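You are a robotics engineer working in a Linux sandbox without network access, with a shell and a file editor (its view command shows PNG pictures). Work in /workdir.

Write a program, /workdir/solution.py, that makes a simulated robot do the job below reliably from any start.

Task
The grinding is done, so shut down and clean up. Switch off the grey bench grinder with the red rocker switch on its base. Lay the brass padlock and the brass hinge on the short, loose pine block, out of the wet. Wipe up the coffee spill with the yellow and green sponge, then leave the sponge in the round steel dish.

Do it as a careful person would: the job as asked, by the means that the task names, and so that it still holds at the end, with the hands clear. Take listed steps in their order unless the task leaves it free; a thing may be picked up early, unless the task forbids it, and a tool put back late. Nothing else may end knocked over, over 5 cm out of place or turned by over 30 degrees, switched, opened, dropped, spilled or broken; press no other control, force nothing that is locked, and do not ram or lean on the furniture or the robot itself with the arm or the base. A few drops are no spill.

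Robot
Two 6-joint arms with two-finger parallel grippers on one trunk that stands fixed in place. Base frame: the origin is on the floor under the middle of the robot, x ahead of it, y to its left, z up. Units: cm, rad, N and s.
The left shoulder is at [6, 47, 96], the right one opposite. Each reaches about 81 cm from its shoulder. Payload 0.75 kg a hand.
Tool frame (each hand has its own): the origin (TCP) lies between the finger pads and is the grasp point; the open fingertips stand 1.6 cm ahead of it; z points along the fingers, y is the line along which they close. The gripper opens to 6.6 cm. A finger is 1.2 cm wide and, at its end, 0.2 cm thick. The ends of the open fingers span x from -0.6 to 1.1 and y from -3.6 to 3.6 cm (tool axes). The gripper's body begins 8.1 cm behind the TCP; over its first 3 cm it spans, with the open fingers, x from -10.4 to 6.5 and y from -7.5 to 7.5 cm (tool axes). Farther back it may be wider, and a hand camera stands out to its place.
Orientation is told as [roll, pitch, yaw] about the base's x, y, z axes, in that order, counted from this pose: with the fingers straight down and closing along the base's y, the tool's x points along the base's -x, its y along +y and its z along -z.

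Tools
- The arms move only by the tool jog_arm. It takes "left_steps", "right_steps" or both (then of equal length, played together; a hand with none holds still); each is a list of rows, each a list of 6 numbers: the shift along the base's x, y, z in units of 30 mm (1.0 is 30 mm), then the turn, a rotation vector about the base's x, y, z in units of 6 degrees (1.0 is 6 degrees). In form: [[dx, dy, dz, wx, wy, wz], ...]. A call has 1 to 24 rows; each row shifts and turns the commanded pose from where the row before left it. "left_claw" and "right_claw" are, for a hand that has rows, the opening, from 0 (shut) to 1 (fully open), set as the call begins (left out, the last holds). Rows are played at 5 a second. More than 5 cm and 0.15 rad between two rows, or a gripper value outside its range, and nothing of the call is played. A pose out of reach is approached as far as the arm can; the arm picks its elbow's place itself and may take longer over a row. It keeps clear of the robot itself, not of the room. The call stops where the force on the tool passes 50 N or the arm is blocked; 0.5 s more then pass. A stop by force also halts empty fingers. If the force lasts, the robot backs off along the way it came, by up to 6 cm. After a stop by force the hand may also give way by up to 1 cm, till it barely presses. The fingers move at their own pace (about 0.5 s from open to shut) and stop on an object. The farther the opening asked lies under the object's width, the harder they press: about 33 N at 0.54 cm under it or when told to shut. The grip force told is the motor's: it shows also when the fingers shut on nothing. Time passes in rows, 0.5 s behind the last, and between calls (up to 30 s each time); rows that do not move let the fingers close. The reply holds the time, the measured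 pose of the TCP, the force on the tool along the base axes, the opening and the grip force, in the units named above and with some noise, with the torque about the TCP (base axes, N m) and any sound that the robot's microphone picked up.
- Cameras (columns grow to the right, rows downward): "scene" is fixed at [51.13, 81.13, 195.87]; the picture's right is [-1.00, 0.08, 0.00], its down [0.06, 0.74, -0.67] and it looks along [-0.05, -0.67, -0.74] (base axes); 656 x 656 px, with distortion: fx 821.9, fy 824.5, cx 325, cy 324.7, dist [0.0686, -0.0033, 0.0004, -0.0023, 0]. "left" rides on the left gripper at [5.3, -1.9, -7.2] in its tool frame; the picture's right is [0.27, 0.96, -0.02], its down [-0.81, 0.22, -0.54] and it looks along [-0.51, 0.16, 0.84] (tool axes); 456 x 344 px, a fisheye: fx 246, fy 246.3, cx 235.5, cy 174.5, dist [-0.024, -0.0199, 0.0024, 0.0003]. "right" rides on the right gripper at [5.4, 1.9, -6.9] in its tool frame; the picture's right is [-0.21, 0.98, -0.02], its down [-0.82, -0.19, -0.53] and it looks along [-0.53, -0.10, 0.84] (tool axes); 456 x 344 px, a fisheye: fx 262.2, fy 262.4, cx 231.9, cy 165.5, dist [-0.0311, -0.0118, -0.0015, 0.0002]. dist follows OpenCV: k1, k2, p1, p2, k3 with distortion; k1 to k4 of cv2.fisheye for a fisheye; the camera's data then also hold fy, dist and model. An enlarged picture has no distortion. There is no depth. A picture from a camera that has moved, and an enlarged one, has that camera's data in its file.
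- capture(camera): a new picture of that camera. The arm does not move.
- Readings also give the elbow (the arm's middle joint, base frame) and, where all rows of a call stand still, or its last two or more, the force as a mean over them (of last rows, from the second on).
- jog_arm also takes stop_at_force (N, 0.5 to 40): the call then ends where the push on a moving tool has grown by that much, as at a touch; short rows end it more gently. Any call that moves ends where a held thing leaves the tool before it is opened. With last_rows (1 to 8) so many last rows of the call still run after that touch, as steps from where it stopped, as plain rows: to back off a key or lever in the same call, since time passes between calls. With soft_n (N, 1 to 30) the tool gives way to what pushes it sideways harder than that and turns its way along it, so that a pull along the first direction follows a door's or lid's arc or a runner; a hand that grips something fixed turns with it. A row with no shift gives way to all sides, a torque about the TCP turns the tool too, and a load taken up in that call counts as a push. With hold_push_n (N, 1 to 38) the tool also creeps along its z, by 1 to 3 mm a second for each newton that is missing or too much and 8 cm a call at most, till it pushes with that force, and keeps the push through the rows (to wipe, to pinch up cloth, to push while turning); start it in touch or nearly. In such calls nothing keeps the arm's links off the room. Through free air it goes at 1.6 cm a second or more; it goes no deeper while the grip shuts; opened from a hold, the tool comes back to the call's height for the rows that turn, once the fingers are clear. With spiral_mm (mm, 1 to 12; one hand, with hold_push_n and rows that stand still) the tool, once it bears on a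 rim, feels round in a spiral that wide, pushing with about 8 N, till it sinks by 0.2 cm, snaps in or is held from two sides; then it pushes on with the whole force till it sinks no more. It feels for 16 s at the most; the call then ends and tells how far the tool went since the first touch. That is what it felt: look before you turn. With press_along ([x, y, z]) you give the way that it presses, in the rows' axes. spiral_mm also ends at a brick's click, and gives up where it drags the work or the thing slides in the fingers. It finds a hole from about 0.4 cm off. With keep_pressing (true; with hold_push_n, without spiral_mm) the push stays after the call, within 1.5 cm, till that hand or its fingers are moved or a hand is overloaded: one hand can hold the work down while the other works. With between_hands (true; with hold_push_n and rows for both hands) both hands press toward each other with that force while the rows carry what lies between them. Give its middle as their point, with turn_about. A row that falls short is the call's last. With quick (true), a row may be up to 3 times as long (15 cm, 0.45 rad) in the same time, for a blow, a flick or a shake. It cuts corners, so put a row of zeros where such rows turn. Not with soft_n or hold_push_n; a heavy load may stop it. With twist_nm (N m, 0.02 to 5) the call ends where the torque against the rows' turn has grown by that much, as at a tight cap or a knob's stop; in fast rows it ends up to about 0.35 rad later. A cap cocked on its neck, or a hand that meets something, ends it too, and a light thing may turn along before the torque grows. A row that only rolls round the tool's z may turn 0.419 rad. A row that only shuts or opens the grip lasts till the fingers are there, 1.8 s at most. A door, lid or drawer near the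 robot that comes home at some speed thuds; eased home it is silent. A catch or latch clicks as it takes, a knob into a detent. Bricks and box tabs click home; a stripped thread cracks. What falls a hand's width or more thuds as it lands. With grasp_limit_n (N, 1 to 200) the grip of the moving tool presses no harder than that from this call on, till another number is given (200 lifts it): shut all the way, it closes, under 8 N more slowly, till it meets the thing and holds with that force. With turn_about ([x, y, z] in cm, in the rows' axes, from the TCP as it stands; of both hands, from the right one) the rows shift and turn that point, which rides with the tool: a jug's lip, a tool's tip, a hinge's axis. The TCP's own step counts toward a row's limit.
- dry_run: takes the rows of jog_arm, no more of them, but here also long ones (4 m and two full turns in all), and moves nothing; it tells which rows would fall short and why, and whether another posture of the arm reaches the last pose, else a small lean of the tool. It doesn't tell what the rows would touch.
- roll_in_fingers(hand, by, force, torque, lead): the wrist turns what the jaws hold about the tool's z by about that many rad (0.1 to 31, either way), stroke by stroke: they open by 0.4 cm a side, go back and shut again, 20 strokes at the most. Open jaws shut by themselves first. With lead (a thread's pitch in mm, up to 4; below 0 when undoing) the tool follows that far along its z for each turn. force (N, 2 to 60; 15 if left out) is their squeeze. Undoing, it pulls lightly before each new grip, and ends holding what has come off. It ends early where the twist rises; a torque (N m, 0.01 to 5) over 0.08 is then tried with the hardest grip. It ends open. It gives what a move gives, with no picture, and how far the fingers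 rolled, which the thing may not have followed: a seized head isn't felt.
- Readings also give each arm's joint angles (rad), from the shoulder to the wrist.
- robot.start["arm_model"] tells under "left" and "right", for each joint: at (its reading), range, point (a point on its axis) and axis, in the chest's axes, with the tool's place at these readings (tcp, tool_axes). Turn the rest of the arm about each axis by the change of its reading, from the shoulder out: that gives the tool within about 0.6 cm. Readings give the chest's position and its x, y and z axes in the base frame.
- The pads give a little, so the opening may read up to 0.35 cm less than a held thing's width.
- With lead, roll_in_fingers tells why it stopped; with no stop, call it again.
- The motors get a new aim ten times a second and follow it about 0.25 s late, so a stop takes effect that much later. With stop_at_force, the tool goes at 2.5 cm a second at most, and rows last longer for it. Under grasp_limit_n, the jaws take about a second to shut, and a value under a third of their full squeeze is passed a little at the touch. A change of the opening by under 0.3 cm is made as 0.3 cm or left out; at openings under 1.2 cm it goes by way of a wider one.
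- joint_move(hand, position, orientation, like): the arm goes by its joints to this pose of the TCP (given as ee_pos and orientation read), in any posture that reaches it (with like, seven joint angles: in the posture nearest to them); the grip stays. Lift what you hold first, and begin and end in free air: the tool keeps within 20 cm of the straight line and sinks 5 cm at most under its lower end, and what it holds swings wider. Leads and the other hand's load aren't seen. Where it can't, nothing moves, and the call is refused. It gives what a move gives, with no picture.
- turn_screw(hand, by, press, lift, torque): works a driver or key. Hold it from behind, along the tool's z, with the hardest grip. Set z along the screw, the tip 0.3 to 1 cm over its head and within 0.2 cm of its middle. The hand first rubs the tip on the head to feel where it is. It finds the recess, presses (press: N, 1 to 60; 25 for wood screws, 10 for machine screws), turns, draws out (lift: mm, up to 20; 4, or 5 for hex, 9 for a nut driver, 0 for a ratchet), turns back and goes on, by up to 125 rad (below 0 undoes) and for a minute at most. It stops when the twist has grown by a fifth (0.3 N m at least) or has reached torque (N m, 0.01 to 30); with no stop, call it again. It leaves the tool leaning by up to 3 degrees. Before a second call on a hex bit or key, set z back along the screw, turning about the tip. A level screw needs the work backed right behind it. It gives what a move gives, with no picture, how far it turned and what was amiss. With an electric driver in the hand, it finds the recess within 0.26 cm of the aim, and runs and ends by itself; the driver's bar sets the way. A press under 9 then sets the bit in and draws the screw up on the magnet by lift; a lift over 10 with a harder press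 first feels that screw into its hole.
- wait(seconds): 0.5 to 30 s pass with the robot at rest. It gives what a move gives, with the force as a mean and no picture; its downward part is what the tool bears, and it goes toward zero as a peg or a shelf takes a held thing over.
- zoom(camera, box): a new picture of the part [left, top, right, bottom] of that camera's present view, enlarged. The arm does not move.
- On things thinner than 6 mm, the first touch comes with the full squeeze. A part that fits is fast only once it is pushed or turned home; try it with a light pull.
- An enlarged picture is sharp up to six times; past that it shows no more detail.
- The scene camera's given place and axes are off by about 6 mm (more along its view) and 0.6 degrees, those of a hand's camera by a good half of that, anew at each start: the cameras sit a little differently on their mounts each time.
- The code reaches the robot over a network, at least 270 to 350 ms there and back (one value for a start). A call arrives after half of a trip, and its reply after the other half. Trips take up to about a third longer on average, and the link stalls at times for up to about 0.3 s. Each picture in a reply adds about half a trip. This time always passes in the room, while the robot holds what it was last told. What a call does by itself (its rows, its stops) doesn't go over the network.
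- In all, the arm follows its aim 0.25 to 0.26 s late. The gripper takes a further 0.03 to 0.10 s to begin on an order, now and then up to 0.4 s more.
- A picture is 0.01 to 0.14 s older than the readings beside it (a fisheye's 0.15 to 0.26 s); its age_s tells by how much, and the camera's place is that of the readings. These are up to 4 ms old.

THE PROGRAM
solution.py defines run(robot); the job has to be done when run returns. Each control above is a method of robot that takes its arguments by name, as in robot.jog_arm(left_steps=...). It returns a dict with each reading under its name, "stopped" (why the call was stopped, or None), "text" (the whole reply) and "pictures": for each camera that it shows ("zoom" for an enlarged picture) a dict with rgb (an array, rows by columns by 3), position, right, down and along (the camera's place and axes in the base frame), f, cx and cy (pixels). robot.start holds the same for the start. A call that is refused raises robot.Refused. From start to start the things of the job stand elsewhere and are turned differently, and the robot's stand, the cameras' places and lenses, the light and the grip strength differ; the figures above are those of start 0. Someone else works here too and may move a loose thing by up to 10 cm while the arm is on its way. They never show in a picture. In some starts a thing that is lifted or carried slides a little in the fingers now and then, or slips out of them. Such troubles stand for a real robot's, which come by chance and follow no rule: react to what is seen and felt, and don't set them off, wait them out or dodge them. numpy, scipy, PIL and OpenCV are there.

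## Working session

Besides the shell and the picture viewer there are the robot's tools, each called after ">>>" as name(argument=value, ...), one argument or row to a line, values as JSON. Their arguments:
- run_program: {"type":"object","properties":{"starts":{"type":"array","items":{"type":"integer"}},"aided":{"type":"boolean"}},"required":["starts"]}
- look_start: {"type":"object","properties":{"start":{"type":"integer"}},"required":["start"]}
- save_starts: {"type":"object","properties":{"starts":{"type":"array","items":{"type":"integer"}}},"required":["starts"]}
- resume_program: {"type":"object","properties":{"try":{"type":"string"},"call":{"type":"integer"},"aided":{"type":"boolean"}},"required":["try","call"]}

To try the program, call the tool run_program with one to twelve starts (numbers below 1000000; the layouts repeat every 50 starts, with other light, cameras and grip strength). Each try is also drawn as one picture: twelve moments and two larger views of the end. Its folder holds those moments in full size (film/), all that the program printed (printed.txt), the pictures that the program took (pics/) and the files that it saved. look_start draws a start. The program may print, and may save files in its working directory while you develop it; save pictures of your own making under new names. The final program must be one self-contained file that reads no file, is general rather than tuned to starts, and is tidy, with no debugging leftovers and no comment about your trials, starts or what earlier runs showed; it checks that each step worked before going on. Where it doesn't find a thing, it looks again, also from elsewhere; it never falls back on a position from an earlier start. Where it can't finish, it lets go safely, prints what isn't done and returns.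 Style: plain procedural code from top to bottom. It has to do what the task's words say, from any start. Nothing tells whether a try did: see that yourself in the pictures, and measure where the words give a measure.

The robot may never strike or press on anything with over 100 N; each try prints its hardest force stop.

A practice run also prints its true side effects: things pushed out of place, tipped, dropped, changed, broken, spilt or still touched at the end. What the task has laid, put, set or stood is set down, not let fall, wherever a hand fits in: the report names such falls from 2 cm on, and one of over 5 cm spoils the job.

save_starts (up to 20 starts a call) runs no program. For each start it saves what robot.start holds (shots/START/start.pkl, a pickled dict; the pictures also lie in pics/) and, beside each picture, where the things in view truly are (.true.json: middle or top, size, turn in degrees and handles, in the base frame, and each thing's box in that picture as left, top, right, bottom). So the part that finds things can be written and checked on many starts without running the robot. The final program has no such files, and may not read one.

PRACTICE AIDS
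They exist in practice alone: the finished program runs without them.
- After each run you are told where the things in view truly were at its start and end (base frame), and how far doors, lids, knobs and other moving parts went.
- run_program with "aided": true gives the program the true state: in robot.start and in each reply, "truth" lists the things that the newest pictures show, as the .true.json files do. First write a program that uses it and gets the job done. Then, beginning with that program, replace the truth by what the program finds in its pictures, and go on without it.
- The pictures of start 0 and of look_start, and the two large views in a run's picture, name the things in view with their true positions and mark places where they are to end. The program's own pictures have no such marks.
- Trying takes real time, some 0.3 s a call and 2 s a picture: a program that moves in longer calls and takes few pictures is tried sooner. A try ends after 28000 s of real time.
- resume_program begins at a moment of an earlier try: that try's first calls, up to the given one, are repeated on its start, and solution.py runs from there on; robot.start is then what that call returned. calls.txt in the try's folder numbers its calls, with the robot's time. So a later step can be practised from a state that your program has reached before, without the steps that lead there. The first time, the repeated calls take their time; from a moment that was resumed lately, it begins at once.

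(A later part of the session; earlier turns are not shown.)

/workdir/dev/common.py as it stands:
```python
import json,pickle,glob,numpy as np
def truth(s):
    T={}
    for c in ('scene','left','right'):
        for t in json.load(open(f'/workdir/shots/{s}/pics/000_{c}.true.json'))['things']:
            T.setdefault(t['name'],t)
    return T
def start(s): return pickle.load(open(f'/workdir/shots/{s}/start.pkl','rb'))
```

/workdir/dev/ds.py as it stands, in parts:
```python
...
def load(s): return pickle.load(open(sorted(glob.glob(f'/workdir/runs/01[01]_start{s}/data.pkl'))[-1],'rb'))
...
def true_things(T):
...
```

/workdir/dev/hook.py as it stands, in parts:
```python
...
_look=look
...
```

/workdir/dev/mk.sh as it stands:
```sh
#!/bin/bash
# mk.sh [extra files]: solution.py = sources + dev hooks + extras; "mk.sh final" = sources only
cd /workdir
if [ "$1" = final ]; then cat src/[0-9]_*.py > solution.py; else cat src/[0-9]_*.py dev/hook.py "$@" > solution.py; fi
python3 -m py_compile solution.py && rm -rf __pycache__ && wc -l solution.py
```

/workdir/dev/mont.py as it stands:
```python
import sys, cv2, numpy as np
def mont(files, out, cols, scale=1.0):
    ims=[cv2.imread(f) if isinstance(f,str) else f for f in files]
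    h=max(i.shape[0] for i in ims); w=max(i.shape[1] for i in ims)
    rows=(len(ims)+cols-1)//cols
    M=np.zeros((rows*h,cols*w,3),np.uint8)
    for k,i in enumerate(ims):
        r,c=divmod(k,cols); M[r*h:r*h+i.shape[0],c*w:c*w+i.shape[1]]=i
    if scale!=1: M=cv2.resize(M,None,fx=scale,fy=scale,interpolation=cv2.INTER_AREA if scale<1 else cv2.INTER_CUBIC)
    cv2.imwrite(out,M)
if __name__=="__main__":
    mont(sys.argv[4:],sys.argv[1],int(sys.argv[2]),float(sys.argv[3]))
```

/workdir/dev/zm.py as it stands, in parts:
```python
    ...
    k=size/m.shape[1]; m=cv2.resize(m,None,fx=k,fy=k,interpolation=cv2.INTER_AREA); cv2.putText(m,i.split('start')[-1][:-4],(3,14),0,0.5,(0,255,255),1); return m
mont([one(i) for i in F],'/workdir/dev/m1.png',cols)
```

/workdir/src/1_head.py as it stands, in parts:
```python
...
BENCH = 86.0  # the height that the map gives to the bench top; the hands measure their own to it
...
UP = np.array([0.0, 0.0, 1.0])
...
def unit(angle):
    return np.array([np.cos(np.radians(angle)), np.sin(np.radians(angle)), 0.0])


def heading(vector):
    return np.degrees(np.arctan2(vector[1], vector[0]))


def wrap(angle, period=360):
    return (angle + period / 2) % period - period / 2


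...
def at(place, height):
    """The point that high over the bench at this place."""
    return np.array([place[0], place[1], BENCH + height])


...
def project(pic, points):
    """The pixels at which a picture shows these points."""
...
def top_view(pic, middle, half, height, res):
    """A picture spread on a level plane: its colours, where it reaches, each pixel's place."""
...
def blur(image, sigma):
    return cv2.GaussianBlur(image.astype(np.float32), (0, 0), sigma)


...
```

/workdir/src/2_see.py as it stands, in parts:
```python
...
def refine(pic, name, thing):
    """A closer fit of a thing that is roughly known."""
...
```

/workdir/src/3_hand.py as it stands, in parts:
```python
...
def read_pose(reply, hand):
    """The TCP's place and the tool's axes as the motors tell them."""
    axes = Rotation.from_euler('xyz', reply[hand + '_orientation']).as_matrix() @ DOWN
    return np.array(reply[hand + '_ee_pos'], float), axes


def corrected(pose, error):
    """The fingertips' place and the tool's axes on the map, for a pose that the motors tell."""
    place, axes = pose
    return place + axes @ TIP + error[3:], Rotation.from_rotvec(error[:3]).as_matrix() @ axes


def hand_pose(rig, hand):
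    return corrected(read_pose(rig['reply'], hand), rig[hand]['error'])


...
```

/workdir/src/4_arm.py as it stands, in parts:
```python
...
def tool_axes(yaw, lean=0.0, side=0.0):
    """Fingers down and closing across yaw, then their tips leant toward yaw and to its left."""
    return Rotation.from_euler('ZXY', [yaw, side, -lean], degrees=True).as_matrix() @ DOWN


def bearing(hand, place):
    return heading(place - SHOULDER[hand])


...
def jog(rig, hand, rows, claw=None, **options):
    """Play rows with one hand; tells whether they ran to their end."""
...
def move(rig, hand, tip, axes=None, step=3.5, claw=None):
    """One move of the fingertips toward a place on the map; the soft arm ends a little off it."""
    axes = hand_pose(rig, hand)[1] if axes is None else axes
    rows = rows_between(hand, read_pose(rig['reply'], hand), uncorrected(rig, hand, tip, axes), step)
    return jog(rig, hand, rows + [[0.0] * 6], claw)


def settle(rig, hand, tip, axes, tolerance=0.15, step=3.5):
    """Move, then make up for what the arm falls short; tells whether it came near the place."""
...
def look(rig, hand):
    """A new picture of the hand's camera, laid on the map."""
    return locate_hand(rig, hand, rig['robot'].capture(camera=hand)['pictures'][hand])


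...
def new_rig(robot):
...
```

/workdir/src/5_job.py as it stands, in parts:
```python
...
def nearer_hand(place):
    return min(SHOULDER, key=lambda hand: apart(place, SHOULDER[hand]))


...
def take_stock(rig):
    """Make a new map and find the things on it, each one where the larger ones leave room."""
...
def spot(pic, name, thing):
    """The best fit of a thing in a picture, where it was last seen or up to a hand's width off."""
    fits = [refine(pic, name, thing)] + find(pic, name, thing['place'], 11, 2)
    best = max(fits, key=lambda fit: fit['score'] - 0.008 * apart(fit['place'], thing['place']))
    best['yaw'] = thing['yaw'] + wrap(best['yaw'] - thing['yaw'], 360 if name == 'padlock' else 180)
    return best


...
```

```bash
cd /workdir && cat > dev/x6.py <<'E'
def run(robot):
    rig=new_rig(robot); take_stock(rig); sp=rig['things']['sponge']; h=nearer_hand(sp['place'])
    b=bearing(h,sp['place']); sp['yaw']=yaw=b+wrap(sp['yaw']-b,180); D=[]
    for L in (15,35):
        A=tool_axes(yaw,L)
        move(rig,h,at(sp['place']-2*unit(yaw),11),A,claw=1); look(rig,h)
        settle(rig,h,at(sp['place'],9),A,.3); sp=spot(look(rig,h),'sponge',sp)
        while hand_pose(rig,h)[0][2]>BENCH+4.2:
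            jog(rig,h,[[0,0,-.1/3,0,0,0]]*4+[[0]*6]); pic=_look(rig,h); D.append((L,pic,hand_pose(rig,h),corrected(read_pose(rig['reply'],h),np.zeros(6)),dict(sp)))
    pickle.dump(D,open('D.pkl','wb'))
E
dev/mk.sh dev/x6.py; cat dev/ds.py | head -20
```

```text
1119 solution.py
import sys,glob,pickle,time,numpy as np,cv2
sys.path.insert(0,'/workdir/dev')
from mont import mont
np.set_printoptions(precision=2,suppress=True,linewidth=170)
for f in sorted(glob.glob('/workdir/src/[0-9]_*.py')): exec(compile(open(f).read(),f,'exec'))
import lib0
def load(s): return pickle.load(open(sorted(glob.glob(f'/workdir/runs/01[01]_start{s}/data.pkl'))[-1],'rb'))
def old_map(D):
    sc=D[0]['pic']; m={k:sc[k] for k in('position','right','down','along')}; m.update(f=2*sc['f'],cx=2*sc['cx'],cy=2*sc['cy'])
    u,v=np.meshgrid(np.arange(1312),np.arange(1312)); P=np.dstack([(u-m['cx'])/m['f'],(v-m['cy'])/m['f'],np.ones(u.shape)])@camera_axes(m)+m['position']
    rgb=np.zeros((1312,1312,3),np.uint8); ok=np.zeros((1312,1312),np.uint8)
    for d in D[:3]:
        q=lib0.project(d['pic'],P).astype(np.float32); o=((q>0)&(q<655)).all(-1); rgb[o]=cv2.remap(d['pic']['rgb'],q,None,cv2.INTER_LINEAR)[o]; ok[o]=1
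    m['rgb']=rgb; m['usable']=ok
    im,sh,_=top_view(m,(50,20),(22,70),0,2); c=im[sh].astype(float); c=c[(c[:,0]>1.2*c[:,2])&(c[:,0]>80)]; m['wood']=np.median(c,0)
    return m
def true_things(T):
    o={}
    def rect(t):
        c=np.array(t['corners']); a=max(c[0,:2]-c[1,:2],c[1,:2]-c[2,:2],key=np.linalg.norm); return heading(a)
```

>>> run_program(
  starts=[10,39],
  aided=true,
)

```text
start 10: the program ran to its end; ended at 114 s after 73 calls; force stops 0; side effects: sponge was laid on the spill, not wiped over it; picture: runs/020_start10/film.png
truly, at the start (base frame, cm): bench grinder switch middle [83.2, -23.6, 89.0], turned to 7.0 degrees (shut -7.0, open 7.0); padlock middle [47.0, 23.8, 86.9], turned -136.0 degrees; pine block middle [38.5, 5.6, 88.4], turned -80.0 degrees; hinge middle [38.1, 22.3, 86.6], turned 4.0 degrees; sponge middle [61.1, -33.6, 87.8]; steel parts dish middle [64.9, -15.1, 88.4], turned -85.0 degrees; sanding block middle [56.6, 10.8, 87.7], turned 15.0 degrees; thick screw middle [50.4, 33.1, 86.5], turned 24.0 degrees; thick screw middle [55.3, 31.3, 86.5], turned 25.0 degrees; bench battery charger middle [61.2, 22.8, 88.7], turned -77.0 degrees; thick screw middle [45.9, 40.5, 86.5], turned -96.0 degrees; bench charger plug middle [64.6, 3.9, 86.9], turned -77.0 degrees; driver chuck middle [63.2, 39.9, 105.2], turned to 0.0 degrees (shut 0.0, open 360.0); steel plate middle [31.8, 52.5, 86.6], turned -90.0 degrees
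truly, at the end (base frame, cm): bench grinder switch middle [83.2, -23.6, 89.0], turned to 7.0 degrees (shut -7.0, open 7.0); padlock middle [47.0, 23.8, 86.9], turned -136.0 degrees; pine block middle [38.5, 5.6, 88.4], turned -80.0 degrees; hinge middle [38.1, 22.3, 86.6], turned 4.0 degrees; sponge middle [61.1, -33.6, 87.8]; steel parts dish middle [64.9, -15.1, 88.4], turned -85.0 degrees; bench grinder wheels middle [90.7, -23.0, 98.7], turned to 2060831.2 degrees (shut 0.0, open 180.0); bench charger plug middle [64.6, 3.9, 86.9], turned -77.0 degrees; hard-wired grinder flex middle [90.6, -8.0, 87.1]
truly, parts that move: bench grinder switch turns from -7 (shut) to 7 (open) degrees: 7 at the start, 7 to 7 on the way, 7 at the end; driver chuck turns from 0 (shut) to 360 (open) degrees: 0 at the start, 0 to 0 on the way, 0 at the end; bench grinder wheels turns from 0 (shut) to 180 (open) degrees: 508556 at the start, 508556 to 2.06083e+06 on the way, 2.06083e+06 at the end

start 39: the program ran to its end; ended at 108 s after 71 calls; force stops 0; side effects: sponge was laid on the spill, not wiped over it; the hand isn't clear of sponge; picture: runs/020_start39/film.png
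truly, at the start (base frame, cm): bench grinder switch middle [83.1, 22.4, 88.5], turned to 7.0 degrees (shut -7.0, open 7.0); padlock middle [46.9, 64.9, 86.5], turned -23.0 degrees; pine block middle [31.6, 49.8, 87.9], turned -121.0 degrees; hinge middle [43.4, 55.6, 86.0], turned 25.0 degrees; sponge middle [43.4, 13.6, 87.3]; steel parts dish middle [62.0, 36.5, 87.9], turned -6.0 degrees; sanding block middle [55.3, 54.9, 87.2], turned 20.0 degrees; bench charger plug middle [64.2, 46.5, 86.4], turned -86.0 degrees; bench battery charger middle [59.4, 68.0, 88.2], turned -75.0 degrees
truly, at the end (base frame, cm): bench grinder switch middle [83.1, 22.4, 88.5], turned to 7.0 degrees (shut -7.0, open 7.0); padlock middle [46.9, 64.9, 86.5], turned -23.0 degrees; pine block middle [31.6, 49.8, 87.9], turned -121.0 degrees; hinge middle [43.4, 55.6, 86.0], turned 25.0 degrees; sponge middle [43.3, 13.7, 87.3]; steel parts dish middle [62.0, 36.5, 87.9], turned -6.0 degrees; right workbench drawer middle [56.2, 33.0, 71.7], slid to 0.0 (shut 0.0, open 51.5); bench charger plug middle [64.2, 46.5, 86.4], turned -86.0 degrees; sanding block middle [55.3, 54.9, 87.2], turned 20.0 degrees
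truly, parts that move: bench grinder switch turns from -7 (shut) to 7 (open) degrees: 7 at the start, 7 to 7 on the way, 7 at the end; right workbench drawer slides from 0 (shut) to 515 (open) mm: 0 at the start, 0 to 0 on the way, 0 at the end
```

```bash
cd /workdir && cat > dev/t5.py <<'E'
from ds import *
def midline(pic, sponge, z=2.9):
    along, across = np.linspace(-3, 3, 25), np.arange(2.5, 3.8, 0.02)
    forward, left = unit(sponge['yaw']), unit(sponge['yaw'] + 90)
    edges = []
    for side in (1, -1):
        places = at(sponge['place'], z) + along[:, None, None] * forward + side * across[:, None] * left
        pixels = project(pic, places).astype(np.float32)
        red = cv2.remap(np.float32(pic['rgb'][..., 0]), pixels, None, cv2.INTER_LINEAR)
        slope = np.gradient(blur(red, 1.5), axis=1)
        edges += [(x, side, side * across[row.argmax()]) for x, row in zip(along, slope) if row.max() > 0.3 * slope.max()]
    x, side, y = np.array(edges).T
    fit = least_squares(lambda p: p[0] + p[1] * x + p[2] * side - y, [0, 0, 3.1], loss='soft_l1', f_scale=0.02)
    o, s, w = fit.x
    return dict(sponge, place=sponge['place'] + o * left, yaw=sponge['yaw'] + np.degrees(s), w=w, res=np.median(abs(fit.fun)),n=len(x))
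if __name__=='__main__':
  for s in (10,39):
    for L,pic,(tip,axes),(rt,_),sp in pickle.load(open(f'/workdir/runs/020_start{s}/D.pkl','rb')):
        r=refine(pic,'sponge',sp); m=midline(pic,r); v=unit(m['yaw']+90)
        print(s,L,int(pic['located']),'z%.2f read %.2f refine %.2f mid %.2f yaw %.1f w %.2f res %.3f'%(tip[2]-86,(rt-sp['place'])@unit(sp['yaw']+90),(tip-r['place'])@v,(tip-m['place'])@v,wrap(m['yaw']+90-heading(axes[:,1])),m['w'],m['res']),m['n'])
E
cd dev && python3 t5.py
```

```text
10 15 1 z8.53 read -0.46 refine -0.18 mid 0.01 yaw 0.2 w 3.51 res 0.011 50
10 15 1 z8.14 read -0.49 refine -0.28 mid -0.07 yaw 0.3 w 3.48 res 0.013 50
10 15 1 z7.65 read -0.54 refine -0.32 mid -0.11 yaw 0.5 w 3.48 res 0.011 50
10 15 1 z7.47 read -0.61 refine -0.38 mid -0.18 yaw 0.7 w 3.48 res 0.014 50
10 15 1 z6.62 read -0.53 refine -0.31 mid -0.15 yaw 1.1 w 3.45 res 0.020 50
10 15 1 z6.15 read -0.54 refine -0.28 mid -0.27 yaw 1.2 w 3.35 res 0.029 50
10 15 1 z5.68 read -0.51 refine -0.30 mid -0.26 yaw 0.6 w 3.34 res 0.005 50
10 15 1 z5.52 read -0.61 refine -0.39 mid -0.33 yaw 0.6 w 3.34 res 0.013 50
10 15 1 z5.11 read -0.58 refine -0.32 mid -0.32 yaw 0.8 w 3.35 res 0.004 42
10 15 1 z4.45 read -0.45 refine -0.23 mid -0.19 yaw 0.8 w 3.36 res 0.006 42
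10 15 1 z4.12 read -0.47 refine -0.23 mid -0.21 yaw 1.0 w 3.37 res 0.005 42
10 35 1 z8.95 read 0.10 refine -0.01 mid 0.05 yaw 0.5 w 3.35 res 0.006 50
10 35 1 z8.61 read 0.05 refine -0.06 mid 0.02 yaw 0.8 w 3.36 res 0.006 50
10 35 1 z8.10 read 0.15 refine 0.04 mid 0.10 yaw 0.7 w 3.36 res 0.007 50
10 35 1 z7.72 read 0.14 refine 0.02 mid 0.07 yaw 0.6 w 3.37 res 0.005 50
10 35 1 z7.54 read 0.11 refine -0.01 mid 0.05 yaw 0.8 w 3.37 res 0.006 50
10 35 1 z7.25 read 0.13 refine -0.01 mid 0.08 yaw 0.9 w 3.37 res 0.005 50
10 35 1 z7.02 read 0.07 refine -0.09 mid -0.02 yaw 1.0 w 3.37 res 0.005 50
10 35 1 z6.59 read 0.11 refine -0.05 mid 0.03 yaw 0.9 w 3.38 res 0.007 50
10 35 1 z6.35 read 0.12 refine -0.04 mid 0.04 yaw 1.0 w 3.38 res 0.005 50
10 35 1 z5.93 read 0.24 refine 0.08 mid 0.16 yaw 1.1 w 3.39 res 0.007 50
10 35 1 z5.74 read 0.16 refine -0.05 mid 0.07 yaw 1.1 w 3.39 res 0.005 50
10 35 1 z5.54 read 0.17 refine -0.04 mid 0.07 yaw 1.0 w 3.39 res 0.005 50
10 35 1 z5.31 read 0.15 refine -0.01 mid 0.06 yaw 1.3 w 3.40 res 0.005 50
10 35 1 z5.03 read 0.15 refine -0.02 mid 0.07 yaw 1.3 w 3.41 res 0.006 50
10 35 1 z4.73 read 0.15 refine -0.06 mid 0.05 yaw 1.2 w 3.40 res 0.006 50
10 35 1 z4.58 read 0.11 refine -0.08 mid -0.01 yaw 1.1 w 3.40 res 0.007 50
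10 35 1 z4.33 read 0.12 refine -0.07 mid 0.02 yaw 1.2 w 3.43 res 0.008 50
10 35 1 z3.94 read 0.20 refine 0.03 mid 0.11 yaw 1.2 w 3.42 res 0.005 42
39 15 1 z8.80 read -0.51 refine 0.21 mid 0.14 yaw -0.2 w 3.20 res 0.007 50
39 15 1 z8.70 read -0.59 refine 0.10 mid 0.05 yaw -0.3 w 3.22 res 0.007 50
39 15 1 z8.30 read -0.62 refine 0.04 mid 0.01 yaw -0.2 w 3.22 res 0.006 50
39 15 1 z7.84 read -0.63 refine 0.09 mid 0.01 yaw -0.0 w 3.21 res 0.006 50
39 15 1 z7.45 read -0.61 refine 0.07 mid 0.00 yaw -0.0 w 3.22 res 0.007 50
39 15 1 z7.12 read -0.59 refine 0.11 mid 0.04 yaw -0.0 w 3.21 res 0.005 50
39 15 1 z6.72 read -0.61 refine 0.10 mid 0.03 yaw 0.0 w 3.22 res 0.005 50
39 15 1 z6.20 read -0.62 refine 0.04 mid 0.01 yaw 0.1 w 3.22 res 0.005 50
39 15 1 z5.81 read -0.63 refine 0.03 mid -0.01 yaw 0.0 w 3.22 res 0.005 50
39 15 1 z5.36 read -0.61 refine 0.10 mid 0.02 yaw 0.2 w 3.22 res 0.005 50
39 15 1 z4.97 read -0.59 refine 0.10 mid 0.02 yaw 0.1 w 3.23 res 0.005 50
39 15 1 z4.56 read -0.61 refine 0.10 mid 0.01 yaw 0.2 w 3.22 res 0.006 50
39 15 1 z4.25 read -0.63 refine -0.03 mid -0.05 yaw 0.4 w 3.23 res 0.007 50
39 15 1 z3.93 read -0.61 refine 0.01 mid -0.01 yaw 0.3 w 3.23 res 0.005 50
39 35 1 z8.95 read -0.46 refine -0.25 mid -0.30 yaw -0.9 w 3.22 res 0.006 48
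39 35 1 z8.80 read -0.50 refine -0.27 mid -0.36 yaw -1.1 w 3.23 res 0.006 50
39 35 1 z8.37 read -0.54 refine -0.33 mid -0.40 yaw -1.0 w 3.22 res 0.006 50
39 35 1 z7.97 read -0.59 refine -0.36 mid -0.44 yaw -0.9 w 3.22 res 0.007 50
39 35 1 z7.58 read -0.51 refine -0.28 mid -0.37 yaw -0.9 w 3.23 res 0.006 50
39 35 1 z7.10 read -0.54 refine -0.31 mid -0.41 yaw -0.7 w 3.23 res 0.005 50
39 35 1 z6.82 read -0.54 refine -0.33 mid -0.44 yaw -0.8 w 3.24 res 0.005 50
39 35 1 z6.28 read -0.49 refine -0.30 mid -0.41 yaw -1.0 w 3.23 res 0.005 50
39 35 1 z5.97 read -0.53 refine -0.35 mid -0.45 yaw -0.7 w 3.24 res 0.005 50
39 35 1 z5.47 read -0.49 refine -0.36 mid -0.44 yaw -0.9 w 3.26 res 0.006 50
39 35 1 z5.06 read -0.48 refine -0.35 mid -0.43 yaw -0.9 w 3.26 res 0.006 50
39 35 1 z4.77 read -0.51 refine -0.37 mid -0.48 yaw -0.7 w 3.27 res 0.004 50
39 35 1 z4.36 read -0.58 refine -0.43 mid -0.57 yaw -0.7 w 3.27 res 0.006 50
39 35 1 z3.97 read -0.53 refine -0.39 mid -0.51 yaw -0.7 w 3.28 res 0.005 50
```

```bash
cd /workdir && python3 - <<'E'
import sys; sys.path.insert(0,'dev')
from common import *
import numpy as np
o=[]
for s in range(40):
    t=truth(s)
    x=t['sponge'] if isinstance(t,dict) else [a for a in t if a['name']=='sponge'][0]
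    c=np.array(x['corners'])[:,:2]; d=np.linalg.norm(c-np.roll(c,1,0),axis=1); a,b=sorted([(d[0]+d[2])/2,(d[1]+d[3])/2])
    o.append('%d:%.2f,%.2f,%.1f'%(s,a,b,x['top_z']-x['centre'][2]))
print(*o)
E
```

```text
0:5.97,9.02,1.6 1:5.95,8.94,1.6 2:5.97,8.99,1.5 3:5.92,8.98,1.6 4:5.97,8.95,1.5 5:6.02,8.97,1.5 6:6.03,8.93,1.5 7:5.99,8.94,1.5 8:5.97,8.98,1.5 9:6.04,8.92,1.5 10:5.91,8.96,1.6 11:5.98,8.99,1.5 12:5.99,8.98,1.5 13:5.97,8.91,1.6 14:6.02,8.93,1.6 15:6.00,8.94,1.5 16:6.02,8.94,1.6 17:5.98,8.96,1.5 18:6.02,8.91,1.6 19:6.04,8.96,1.5 20:5.95,8.95,1.5 21:6.00,8.96,1.6 22:5.97,8.97,1.5 23:5.96,8.91,1.5 24:5.97,8.99,1.5 25:5.97,8.95,1.6 26:5.97,8.95,1.6 27:5.97,8.99,1.5 28:6.00,8.94,1.5 29:6.05,8.98,1.5 30:6.03,8.97,1.5 31:5.98,8.95,1.6 32:5.99,8.95,1.6 33:6.00,8.96,1.6 34:6.06,8.98,1.6 35:5.95,8.98,1.5 36:6.01,8.97,1.5 37:5.98,8.89,1.6 38:6.00,8.96,1.5 39:5.96,8.94,1.6
```

```bash
cd /workdir && cat > dev/x6.py <<'E'
def run(robot):
    rig=new_rig(robot); h='right'
    for P,dy,L in (((50,-30),80,25),):
        P=at(P,0); yaw=bearing(h,P)+dy; A=tool_axes(yaw,L); v=unit(yaw+90)
        for dz,n,g,zr in ((.15,1,0,1),(.15,1,0,1),(.15,1,0,0),(.15,1,1,0),(.25,1,.6,0),(.8,1,0,0),(.8,1,0,0)):
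            settle(rig,h,at(P,19),A,.3); ys=[]; zs=[]; e=0
            for z in (18,17,16,15.5,15): move(rig,h,at(P,z),A)
            z0=hand_pose(rig,h)[0][2]
            for k in range(24 if dz<.5 else 10):
                d=(-dz*UP-g*e*v)/3/n
                jog(rig,h,[list(d)+[0,0,0]]*n+[[0]*6]*zr); t=hand_pose(rig,h)[0]; e=float((t-P)@v); ys.append(round(100*e)); zs.append(round(100*(z0-t[2]))); z0=t[2]
            print(dz,g,zr,'y',*ys,'\n   dz',*zs)
E
dev/mk.sh dev/x6.py
```

```text
1121 solution.py
```

>>> run_program(
  starts=[39],
  aided=true,
)

```text
start 39: the program ran to its end; ended at 222 s after 185 calls; force stops 0; side effects: sponge was laid on the spill, not wiped over it; picture: runs/021_start39/film.png
truly, at the start (base frame, cm): bench grinder switch middle [83.1, 22.4, 88.5], turned to 7.0 degrees (shut -7.0, open 7.0); padlock middle [46.9, 64.9, 86.5], turned -23.0 degrees; pine block middle [31.6, 49.8, 87.9], turned -121.0 degrees; hinge middle [43.4, 55.6, 86.0], turned 25.0 degrees; sponge middle [43.4, 13.6, 87.3]; steel parts dish middle [62.0, 36.5, 87.9], turned -6.0 degrees; sanding block middle [55.3, 54.9, 87.2], turned 20.0 degrees; bench charger plug middle [64.2, 46.5, 86.4], turned -86.0 degrees; bench battery charger middle [59.4, 68.0, 88.2], turned -75.0 degrees
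truly, at the end (base frame, cm): bench grinder switch middle [83.1, 22.4, 88.5], turned to 7.0 degrees (shut -7.0, open 7.0); padlock middle [46.9, 64.9, 86.5], turned -23.0 degrees; pine block middle [31.6, 49.8, 87.9], turned -121.0 degrees; hinge middle [43.4, 55.6, 86.0], turned 25.0 degrees; sponge middle [43.4, 13.6, 87.3]; steel parts dish middle [62.0, 36.5, 87.9], turned -6.0 degrees; measuring jug middle [80.6, -18.3, 96.9], turned -50.0 degrees; sanding block middle [55.3, 54.9, 87.2], turned 20.0 degrees; bench charger plug middle [64.2, 46.5, 86.4], turned -86.0 degrees; bench battery charger middle [59.4, 68.0, 88.2], turned -75.0 degrees
truly, parts that move: bench grinder switch turns from -7 (shut) to 7 (open) degrees: 7 at the start, 7 to 7 on the way, 7 at the end
0.15 0 1 y 4 6 6 3 2 2 7 5 7 9 9 9 14 11 14 9 11 15 18 17 16 22 21 21 
   dz 16 14 9 15 0 0 20 3 16 15 15 13 14 0 27 2 19 12 22 3 18 23 7 3
0.15 0 1 y -4 -4 -2 0 0 4 5 7 8 5 1 0 -5 1 1 -6 4 1 -1 6 0 11 9 6 
   dz 13 10 20 12 21 14 14 17 11 11 8 12 8 21 11 12 28 6 12 22 12 32 0 15
0.15 0 0 y -3 -6 4 0 1 -2 0 4 -3 2 -1 7 2 2 3 1 2 3 9 4 3 0 4 5 
   dz 12 7 31 4 20 1 18 23 1 21 1 30 1 18 12 6 0 11 14 13 7 9 18 13
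0.15 1 0 y 4 -2 -7 -5 10 7 5 1 -2 -4 3 1 1 -3 1 2 -1 2 1 0 -1 0 3 5 
   dz 18 -2 2 36 17 3 7 7 10 9 32 2 15 0 24 16 4 20 8 3 7 17 20 15
0.25 0.6 0 y -4 -8 1 4 5 4 -1 6 3 -1 5 -3 -6 2 9 1 -2 4 2 1 -6 -2 -2 -5 
   dz 15 21 35 35 22 10 22 29 22 23 28 17 21 36 32 15 24 28 19 23 23 28 28 20
0.8 0 0 y 4 17 18 10 8 9 15 23 10 11 
   dz 57 88 72 42 78 88 85 73 87 70
0.8 0 0 y 5 5 11 13 5 9 10 18 16 13 
   dz 69 64 85 63 67 75 80 87 74 83
```

```bash
cd /workdir/dev && cat t3.py | head -30; timeout 500 python3 t3.py | cut -c1-200 | head -50
```

```text
from ds import *
from common import truth
print(sorted({k for s in range(40) for k in truth(s)})); print(truth(0)['driver chuck'])
for s in range(40):
    T=truth(s); TT=true_things(T); S=SHOULDER['left']
    o='%2d'%s
    if 'driver chuck' in T:
        c=np.array(T['driver chuck']['centre']); ax=np.array(T['driver chuck'].get('axis',[-1,0,0])); ax=ax*np.sign(-ax[0]); tip=c+8*ax
        o+=' tip(%2.0f,%2.0f) ax%4.0f'%(tip[0],tip[1],wrap(heading(ax)-180))
    else: tip=None; o+=' '*18
    for n in('hinge','padlock','block'):
        p,y,_=TT[n]; b=heading(p-S); o+=' |%s r%2.0f b%4.0f y%4.0f'%(n[0],apart(p,S),b,wrap(y-b,180))
        if n!='block':
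            o+=' dt%3.0f'%(apart(p,tip) if tip is not None else -1)
            q=Rotation.from_euler('z',-TT['block'][1],degrees=True).apply(p-TT['block'][0]); o+=' db%3.0f'%np.linalg.norm(np.maximum(abs(q[:2])-[7.5,4.5],0))
    S=SHOULDER['right' if TT['rocker'][0][1]<0 else 'left']
    for n in('sponge','dish','rocker'):
        if n in TT: p,y,_=TT[n]; b=heading(p-S); o+=' |%s r%2.0f b%4.0f'%(n[0],apart(p,S),b)+(' y%4.0f'%wrap(y-b,180) if n=='sponge' else '')
    print(o)
['bench battery charger', 'bench charger plug', 'bench grinder switch', 'cordless driver', 'driver chuck', 'driver trigger', 'hinge', 'measuring jug', 'padlock', 'pine block', 'sanding block', 'sponge
{'name': 'driver chuck', 'centre': [60.0, 34.7, 104.9], 'moves': 'turns', 'axis': [-0.96, -0.28, 0.0], 'pivot': [60.6, 34.8, 104.9], 'now': 0.0, 'shut_open': [0.0, 360.0], 'box': [205, 534, 275, 574]}
 0 tip(52,32) ax  16 |h r35 b -49 y -45 dt 26 db 13 |p r45 b -23 y  41 dt  6 db 16 |b r53 b -50 y -76 |s r34 b  22 y -80 |d r71 b  31 |r r79 b  17
 1 tip(51,28) ax   6 |h r44 b -48 y  70 dt 21 db  4 |p r41 b -29 y  39 dt  9 db 18 |b r57 b -50 y  33 |s r47 b  13 y  66 |d r61 b  19 |r r77 b  12
 2 tip(52,30) ax   7 |h r31 b -28 y  42 dt 19 db 14 |p r44 b -27 y -54 dt  8 db  7 |b r51 b -43 y -43 |s r38 b  11 y  51 |d r63 b  23 |r r78 b  15
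 3                   |h r40 b -43 y -84 dt -1 db 12 |p r53 b -37 y -28 dt -1 db 15 |b r54 b -59 y  23 |s r43 b  16 y -20 |d r59 b  28 |r r72 b  11
 4                   |h r46 b -24 y -50 dt -1 db 21 |p r51 b -43 y  40 dt -1 db  5 |b r64 b -48 y -47 |s r45 b  14 y  86 |d r68 b  17 |r r79 b   8
 5                   |h r31 b -25 y  10 dt -1 db 21 |p r52 b -36 y -45 dt -1 db  8 |b r49 b -54 y  75 |s r37 b  24 y  39 |d r63 b  22 |r r80 b  15
 6 tip(49,25) ax   5 |h r42 b -49 y  76 dt 18 db 14 |p r55 b -44 y  73 dt 17 db 12 |b r61 b -62 y -13 |s r40 b  -7 y  64 |d r66 b  12 |r r79 b   9
 7 tip(51,41) ax   2 |h r23 b -33 y -50 dt 26 db 17 |p r32 b -48 y  46 dt 30 db  7 |b r47 b -47 y  32 |s r35 b  41 y  71 |d r59 b  32 |r r74 b  20
 8 tip(56,26) ax  19 |h r30 b -47 y -34 dt 30 db 23 |p r42 b -50 y  43 dt 26 db 12 |b r57 b -58 y  81 |s r34 b  29 y -64 |d r67 b  22 |r r74 b  13
 9 tip(57,41) ax -29 |h r44 b -34 y   1 dt 23 db  6 |p r50 b -25 y  16 dt 16 db 10 |b r53 b -42 y  36 |s r38 b  21 y -49 |d r68 b  26 |r r76 b  13
10 tip(55,40) ax  -3 |h r39 b -39 y -47 dt 26 db  9 |p r46 b -29 y -17 dt 18 db 12 |b r53 b -52 y -28 |s r57 b  14 y  73 |d r67 b  28 |r r81 b  17
11                   |h r40 b -29 y -60 dt -1 db 16 |p r51 b -33 y  57 dt -1 db 13 |b r49 b -58 y -57 |s r33 b  14 y -20 |d r65 b  25 |r r75 b  15
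12                   |h r42 b -17 y -66 dt -1 db 19 |p r54 b -35 y -74 dt -1 db  5 |b r48 b -49 y  54 |s r39 b  43 y  16 |d r66 b  23 |r r76 b  13
13 tip(52,39) ax -20 |h r39 b -48 y -21 dt 29 db 11 |p r49 b -42 y  59 dt 26 db  8 |b r51 b -60 y  63 |s r39 b  19 y  50 |d r64 b  21 |r r81 b  14
14 tip(55,35) ax -19 |h r32 b -28 y  30 dt 21 db  7 |p r52 b -27 y  15 dt 12 db 10 |b r43 b -44 y   6 |s r50 b  15 y -36 |d r66 b  30 |r r74 b  12
15                   |h r36 b -14 y -12 dt -1 db 21 |p r49 b -28 y  86 dt -1 db 10 |b r50 b -49 y -70 |s r54 b  20 y -56 |d r68 b  31 |r r77 b  14
16 tip(51,35) ax  -4 |h r42 b -33 y  43 dt 16 db 14 |p r42 b -46 y  26 dt 24 db  6 |b r53 b -57 y   6 |s r49 b   2 y  -7 |d r68 b  21 |r r80 b  12
17                   |h r33 b -52 y -52 dt -1 db 13 |p r28 b -25 y  14 dt -1 db 20 |b r53 b -46 y -43 |s r40 b  43 y   5 |d r67 b  32 |r r79 b  20
18                   |h r25 b -14 y -64 dt -1 db 25 |p r38 b -40 y -82 dt -1 db  7 |b r50 b -49 y  24 |s r41 b  44 y -68 |d r66 b  29 |r r80 b  20
19 tip(50,41) ax -14 |h r36 b -30 y  -7 dt 18 db 12 |p r43 b -41 y -20 dt 26 db  6 |b r46 b -55 y  -1 |s r35 b  30 y -23 |d r72 b  25 |r r79 b  16
20 tip(58,47) ax -31 |h r32 b -33 y -83 dt 31 db 14 |p r45 b -29 y  61 dt 25 db 16 |b r49 b -54 y  18 |s r43 b  40 y -51 |d r69 b  29 |r r81 b  17
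21 tip(53,31) ax  -8 |h r44 b -50 y  30 dt 26 db  7 |p r44 b -35 y -37 dt 14 db 13 |b r58 b -53 y -24 |s r52 b  17 y  84 |d r66 b  29 |r r77 b  12
22                   |h r41 b -34 y -60 dt -1 db 15 |p r33 b -24 y  77 dt -1 db 21 |b r49 b -58 y  12 |s r34 b  16 y -28 |d r58 b  27 |r r74 b  17
23                   |h r35 b -30 y -84 dt -1 db 21 |p r51 b -33 y -11 dt -1 db  8 |b r56 b -49 y  68 |s r44 b  17 y -72 |d r65 b  18 |r r75 b  11
24 tip(55,27) ax  20 |h r30 b -45 y -37 dt 28 db 18 |p r40 b -32 y -32 dt 15 db 16 |b r55 b -57 y -10 |s r51 b  27 y -84 |d r69 b  20 |r r78 b  14
25 tip(51,22) ax  32 |h r49 b -52 y  50 dt 20 db 14 |p r46 b -35 y  80 dt  8 db 22 |b r68 b -53 y  79 |s r47 b   7 y  33 |d r67 b  16 |r r82 b  10
26                   |h r49 b  56 y  24 dt -1 db 16 |p r52 b  41 y  -5 dt -1 db  9 |b r36 b  33 y -27 |s r64 b -23 y -40 |d r67 b  -5 |r r81 b -11
27                   |h r41 b -21 y -48 dt -1 db 16 |p r54 b -31 y -68 dt -1 db  6 |b r55 b -45 y -80 |s r32 b  28 y  50 |d r71 b  27 |r r79 b  14
28                   |h r30 b  42 y -34 dt -1 db  6 |p r50 b  36 y   2 dt -1 db 16 |b r28 b  20 y -15 |s r52 b -44 y  80 |d r54 b -15 |r r79 b -16
29                   |h r33 b -29 y -29 dt -1 db 20 |p r49 b -32 y -66 dt -1 db  9 |b r52 b -50 y  55 |s r41 b  21 y -28 |d r64 b  21 |r r82 b  16
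30 tip(52,32) ax  14 |h r28 b -34 y -13 dt 22 db 11 |p r47 b -28 y -64 dt  8 db 10 |b r43 b -50 y -80 |s r51 b  28 y  -8 |d r67 b  27 |r r76 b  17
31 tip(52,35) ax  -5 |h r44 b -41 y -38 dt 21 db  9 |p r29 b -34 y -55 dt 22 db 23 |b r58 b -50 y -45 |s r33 b  29 y  79 |d r70 b  26 |r r78 b  15
32 tip(54,37) ax  14 |h r30 b -36 y -43 dt 25 db 14 |p r48 b -30 y -59 dt 16 db  4 |b r49 b -45 y  59 |s r43 b  34 y   0 |d r68 b  36 |r r82 b  19
33                   |h r36 b -29 y -21 dt -1 db 10 |p r46 b -26 y  45 dt -1 db  8 |b r46 b -47 y  81 |s r43 b  17 y -83 |d r58 b  29 |r r75 b  18
34 tip(57,33) ax  -1 |h r27 b -26 y  77 dt 27 db 24 |p r37 b -39 y  25 dt 24 db 11 |b r54 b -54 y -60 |s r43 b  21 y -58 |d r63 b  20 |r r77 b  15
35 tip(49,34) ax -13 |h r44 b -41 y -18 dt 19 db 17 |p r53 b -52 y -67 dt 31 db  5 |b r66 b -54 y -17 |s r41 b   8 y  65 |d r67 b  12 |r r80 b   8
36 tip(59,32) ax  -7 |h r43 b -42 y -72 dt 25 db 16 |p r53 b -40 y -67 dt 23 db 12 |b r57 b -60 y  53 |s r41 b  11 y  75 |d r68 b  23 |r r77 b  10
37                   |h r30 b -39 y  34 dt -1 db 19 |p r39 b -20 y -37 dt -1 db 23 |b r56 b -51 y -33 |s r31 b  31 y -73 |d r64 b  30 |r r73 b  13
38 tip(58,30) ax  -9 |h r44 b -52 y  76 dt 31 db 13 |p r45 b -28 y -18 dt 14 db 24 |b r61 b -57 y  70 |s r39 b  10 y  56 |d r62 b  20 |r r72 b   8
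39                   |h r37 b  13 y -78 dt -1 db  3 |p r44 b  22 y  45 dt -1 db 12 |b r26 b   6 y  53 |s r50 b -42 y  33 |d r57 b -11 |r r81 b -18
```

```bash
cd /workdir && grep -n -B6 -A3 "50 N" runs/017_start10/log.txt | cut -c1-260; grep take_stock runs/017_start10/log.txt | cut -c1-200; cat > dev/t6.py <<'E'
from ds import *
from common import truth,start
ims=[]
for s in range(40):
    sc=start(s)['pictures']['scene']; pic=dict(sc,model=None,usable=np.ones((656,656),np.uint8)); TT=true_things(truth(s))
    c=(50,-14 if TT['rocker'][0][1]<0 else 32)
    im=top_view(pic,c,(26,26),0,3.8)[0][::-1,:,::-1].copy(); cv2.putText(im,str(s),(3,14),0,0.5,(0,255,255),1); ims.append(im)
mont(ims,'/workdir/dev/m1.png',8)
E
cd dev && python3 t6.py
```

```text
29-  wipe[2] t54 r [ 43.29 -17.7    0.68] r47.4 ylS [-16.9  14.2   0.3] W46.5 F [ 3.  3. 12.] gap 1.41 15.0 
30-  wipe[6] t56 r [ 45.41 -13.44   0.53] r51.8 ylS [-17.2  14.8  -0.3] W51.0 F [-12. -20.  10.] gap 1.43 15.5 
31-  wipe[7] t59 r [46.84 -7.41  0.49] r56.9 ylS [-17.6  14.3  -0.2] W56.4 F [-15. -25.  10.] gap 1.45 15.9 
32-  wipe[6] t61 r [ 44.3  -10.04   0.41] r53.2 ylS [-14.5  14.4   2.5] W51.7 F [19. 22. 14.] gap 1.32 11.6 
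33-  wipe[4] t63 r [ 42.22 -12.11   0.41] r50.3 ylS [-18.1  14.3   0.7] W49.7 F [21. 17. 14.] gap 1.47 16.7 
34-  wipe[6] t65 r [ 39.08 -15.72   0.43] r45.5 ylS [-16.1  13.9   0.3] W45.1 F [18. 21. 17.] gap 1.5 16.7 
35:  wipe[6] t67 r [ 39.44 -15.24   0.48] r46.1 ylS [-16.   12.9  -2.9] W46.9 F [ 9. 14.  4.] gap 1.47 12.8 ['stops so far: 1, the hardest at 50 N', 'stopped in row 5 (right hand): the force on the tool passed its limit at 50 N (the readings are from after the
36:  wipe[10] t70 r [42.99 -6.66  0.57] r54.7 ylS [-17.3  13.9   0.1] W54.6 F [-14. -20.   0.] gap 1.41 14.7 ['stops so far: 1, the hardest at 50 N']
37:  wipe[6] t72 r [ 41.2  -10.     0.41] r51.1 ylS [-15.7  14.6   1.3] W50.3 F [13. 21.  9.] gap 1.36 13.5 ['stops so far: 1, the hardest at 50 N']
38:  wipe[5] t74 r [ 38.73 -11.95   0.48] r48.0 ylS [-17.7  14.8  -0.2] W47.9 F [18. 14.  8.] gap 1.43 15.0 ['stops so far: 1, the hardest at 50 N']
39:  wipe[5] t76 r [ 35.8  -14.98   0.41] r43.7 ylS [-16.5  13.8   0.2] W43.8 F [14. 17.  9.] gap 1.43 15.5 ['stops so far: 1, the hardest at 50 N']
40:  wipe[5] t78 r [ 36.93 -12.42   0.41] r46.4 ylS [-16.9  13.1  -1.3] W47.1 F [-15. -22.  11.] gap 1.32 12.4 ['stops so far: 1, the hardest at 50 N']
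41:  wipe[7] t80 r [39.34 -6.49  0.44] r52.5 ylS [-16.8  14.3   0.1] W52.5 F [-16. -28.  14.] gap 1.32 11.6 ['stops so far: 1, the hardest at 50 N']
42:  wipe[6] t83 r [37.59 -9.04  0.43] r49.4 ylS [-15.6  14.8   2.7] W48.5 F [15. 24. 14.] gap 1.32 11.6 ['stops so far: 1, the hardest at 50 N']
43:  rise[5] t85 r [ 36.74 -10.46   4.34] r47.7 ylS [-16.1  12.6  -2.1] W49.9 F [-0.  0. -8.] gap 1.41 14.4 ['stops so far: 1, the hardest at 50 N']
44:  wipe_spill[10] t88 r [ 45.37 -23.33   8.31] r45.9 ylS [43.4 19.   3.4] W44.4 F [14.  9. -0.] gap 1.41 14.3 ['stops so far: 1, the hardest at 50 N']
45:LOOK 9 True err [ 4.2  1.6 -2.5] [-0.55  0.19  0.43] t88 r [ 45.77 -23.39   8.95] r46.3 ylS [43.2 20.3  2.5] W44.4 F [14.  9. -0.] gap 1.41 14.3 ['stops so far: 1, the hardest at 50 N']
46-> still_wet -> ([],1.00)
47-> pose_in_dish right sponge -> ([ 62.5 -17.5  86. ],28.53,22)
48:  put[9] t91 r [ 62.27 -17.79   8.33] r63.4 ylS [28.8 22.6 -0.4] W58.7 F [-28. -15.  -7.] gap 1.41 14.4 ['stops so far: 1, the hardest at 50 N']
49:LOOK 10 True err [ 4.3  1.7 -0.7] [-0.25 -0.02  0.14] t91 r [ 62.57 -18.     8.04] r63.6 ylS [30.6 22.6 -0.2] W58.7 F [-28. -15.  -7.] gap 1.41 14.4 ['stops so far: 1, the hardest at 50 N']
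50-> spot dish -> {pla=[ 64.6 -15.   86. ] yaw=0.00 siz=1.00 sco=0.83}
51-> pose_in_dish right sponge -> ([ 62.5 -17.5  86. ],28.53,22)
52:  put[2] t93 r [ 62.45 -17.68   7.7 ] r63.6 ylS [28.5 22.2  0.1] W58.8 F [-28. -15.  -7.] gap 1.41 14.5 ['stops so far: 1, the hardest at 50 N']
53:  put[5] t95 r [ 62.69 -17.44   3.44] r63.9 ylS [28.4 22.7  0.1] W57.8 F [4. 2. 6.] gap 1.41 14.5 ['stops so far: 1, the hardest at 50 N']
54:  creep[2] t97 r [ 62.51 -17.51   3.08] r63.7 ylS [28.4 22.3 -0.4] W57.7 F [4. 3. 4.] gap 1.41 14.4 ['stops so far: 1, the hardest at 50 N']
55:  creep[2] t98 r [ 62.24 -17.47   2.65] r63.5 ylS [28.4 21.6  0.1] W57.6 F [-13.  -7.  -0.] gap 1.41 14.1 ['stops so far: 1, the hardest at 50 N']
56:  creep[2] t99 r [ 62.31 -17.39   2.42] r63.6 ylS [28.9 21.7 -0. ] W57.6 F [-5. -3.  4.] gap 1.41 14.5 ['stops so far: 1, the hardest at 50 N']
57:  creep[2] t101 r [ 62.67 -17.5    2.22] r63.9 ylS [28.7 22.4  0. ] W57.6 F [7. 4. 6.] gap 1.41 14.6 ['stops so far: 1, the hardest at 50 N']
58:  creep[2] t102 r [ 62.43 -17.63   1.56] r63.6 ylS [28.3 21.7  0.2] W57.4 F [11.  6.  5.] gap 1.41 14.1 ['stops so far: 1, the hardest at 50 N']
59:  creep[2] t103 r [ 62.5  -17.68   1.56] r63.7 ylS [28.4 21.9  0.1] W57.4 F [-3. -2.  4.] gap 1.41 14.1 ['stops so far: 1, the hardest at 50 N']
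60:  creep[2] t104 r [ 62.51 -17.53   1.33] r63.7 ylS [28.2 22.1 -0.3] W57.4 F [-4. -4.  4.] gap 1.41 13.8 ['stops so far: 1, the hardest at 50 N']
61:  creep[2] t106 r [ 62.49 -17.48   1.07] r63.7 ylS [28.8 22.  -0.3] W57.4 F [-14.  -8.   1.] gap 1.41 13.8 ['stops so far: 1, the hardest at 50 N']
62:  creep[2] t107 r [ 62.56 -17.25   0.85] r63.9 ylS [28.9 22.6  0.2] W57.3 F [11.  8.  8.] gap 1.41 14.4 ['stops so far: 1, the hardest at 50 N']
63-> creep ended [ 0.1   0.27 -0.1 ] clicks 0
64:  let_go[3] t109 r [ 62.58 -17.23   0.89] r63.9 ylS [28.7 22.7  0.3] W57.3 F [14.  8. 10.] gap 6.14 0.0 ['stops so far: 1, the hardest at 50 N']
65:  let_go[2] t111 r [ 62.35 -17.36   0.87] r63.7 ylS [28.7 22.   0.2] W57.3 F [-5. -3.  0.] gap 6.16 0.1 ['stops so far: 1, the hardest at 50 N']
66:  let_go[4] t112 r [ 62.38 -17.41   2.37] r63.7 ylS [28.4 21.5  0.2] W57.8 F [-20. -12.  -4.] gap 6.25 0.3 ['stops so far: 1, the hardest at 50 N']
67:  let_go[4] t114 r [ 62.52 -17.23   3.34] r63.9 ylS [28.9 21.8  0.2] W58.1 F [-9. -5. -6.] gap 6.25 0.3 ['stops so far: 1, the hardest at 50 N']
68:  rise[5] t116 r [ 61.84 -17.57  10.59] r63.1 ylS [28.8 21.4  0.3] W59.6 F [-5. -2. -9.] gap 6.23 0.0 ['stops so far: 1, the hardest at 50 N']
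69-> put right sponge dish -> True
70:  park[22] t121 r [  9.32 -20.56  25.29] r26.7 ylS [83.1  2.3 -0.2] W45.9 F [ 3. 13.  8.] gap 6.23 0.1 ['stops so far: 1, the hardest at 50 N']
71-SURVEY 12
72-> take_stock -> {spo={pla=[ 64.3 -15.6  86. ] yaw=85.30 siz=1.02 sco=1.58} dis={pla=[ 64.5 -16.1  86. ] yaw=0 siz=1.02 sco=1.01} blo={pla=[38.2  6.1 86. ] yaw=98.70 siz=1.00 sco=1.12} hin={pla=[36.4 23.  86. ] yaw=94.00 siz=1.04 sco=0.96} pad={pla=[46.1 25.
> take_stock -> {spo={pla=[ 60.8 -33.5  86. ] yaw=86.00 siz=1.02 sco=1.65} dis={pla=[ 64.9 -15.   86. ] yaw=0 siz=1.02 sco=1.41} blo={pla=[38.2  6.1 86. ] yaw=98.70 siz=1.00 sco=1.11} hin={pla=[36.5 2
> take_stock -> {spo={pla=[ 64.3 -15.6  86. ] yaw=85.30 siz=1.02 sco=1.58} dis={pla=[ 64.5 -16.1  86. ] yaw=0 siz=1.02 sco=1.01} blo={pla=[38.2  6.1 86. ] yaw=98.70 siz=1.00 sco=1.12} hin={pla=[36.4 2
```

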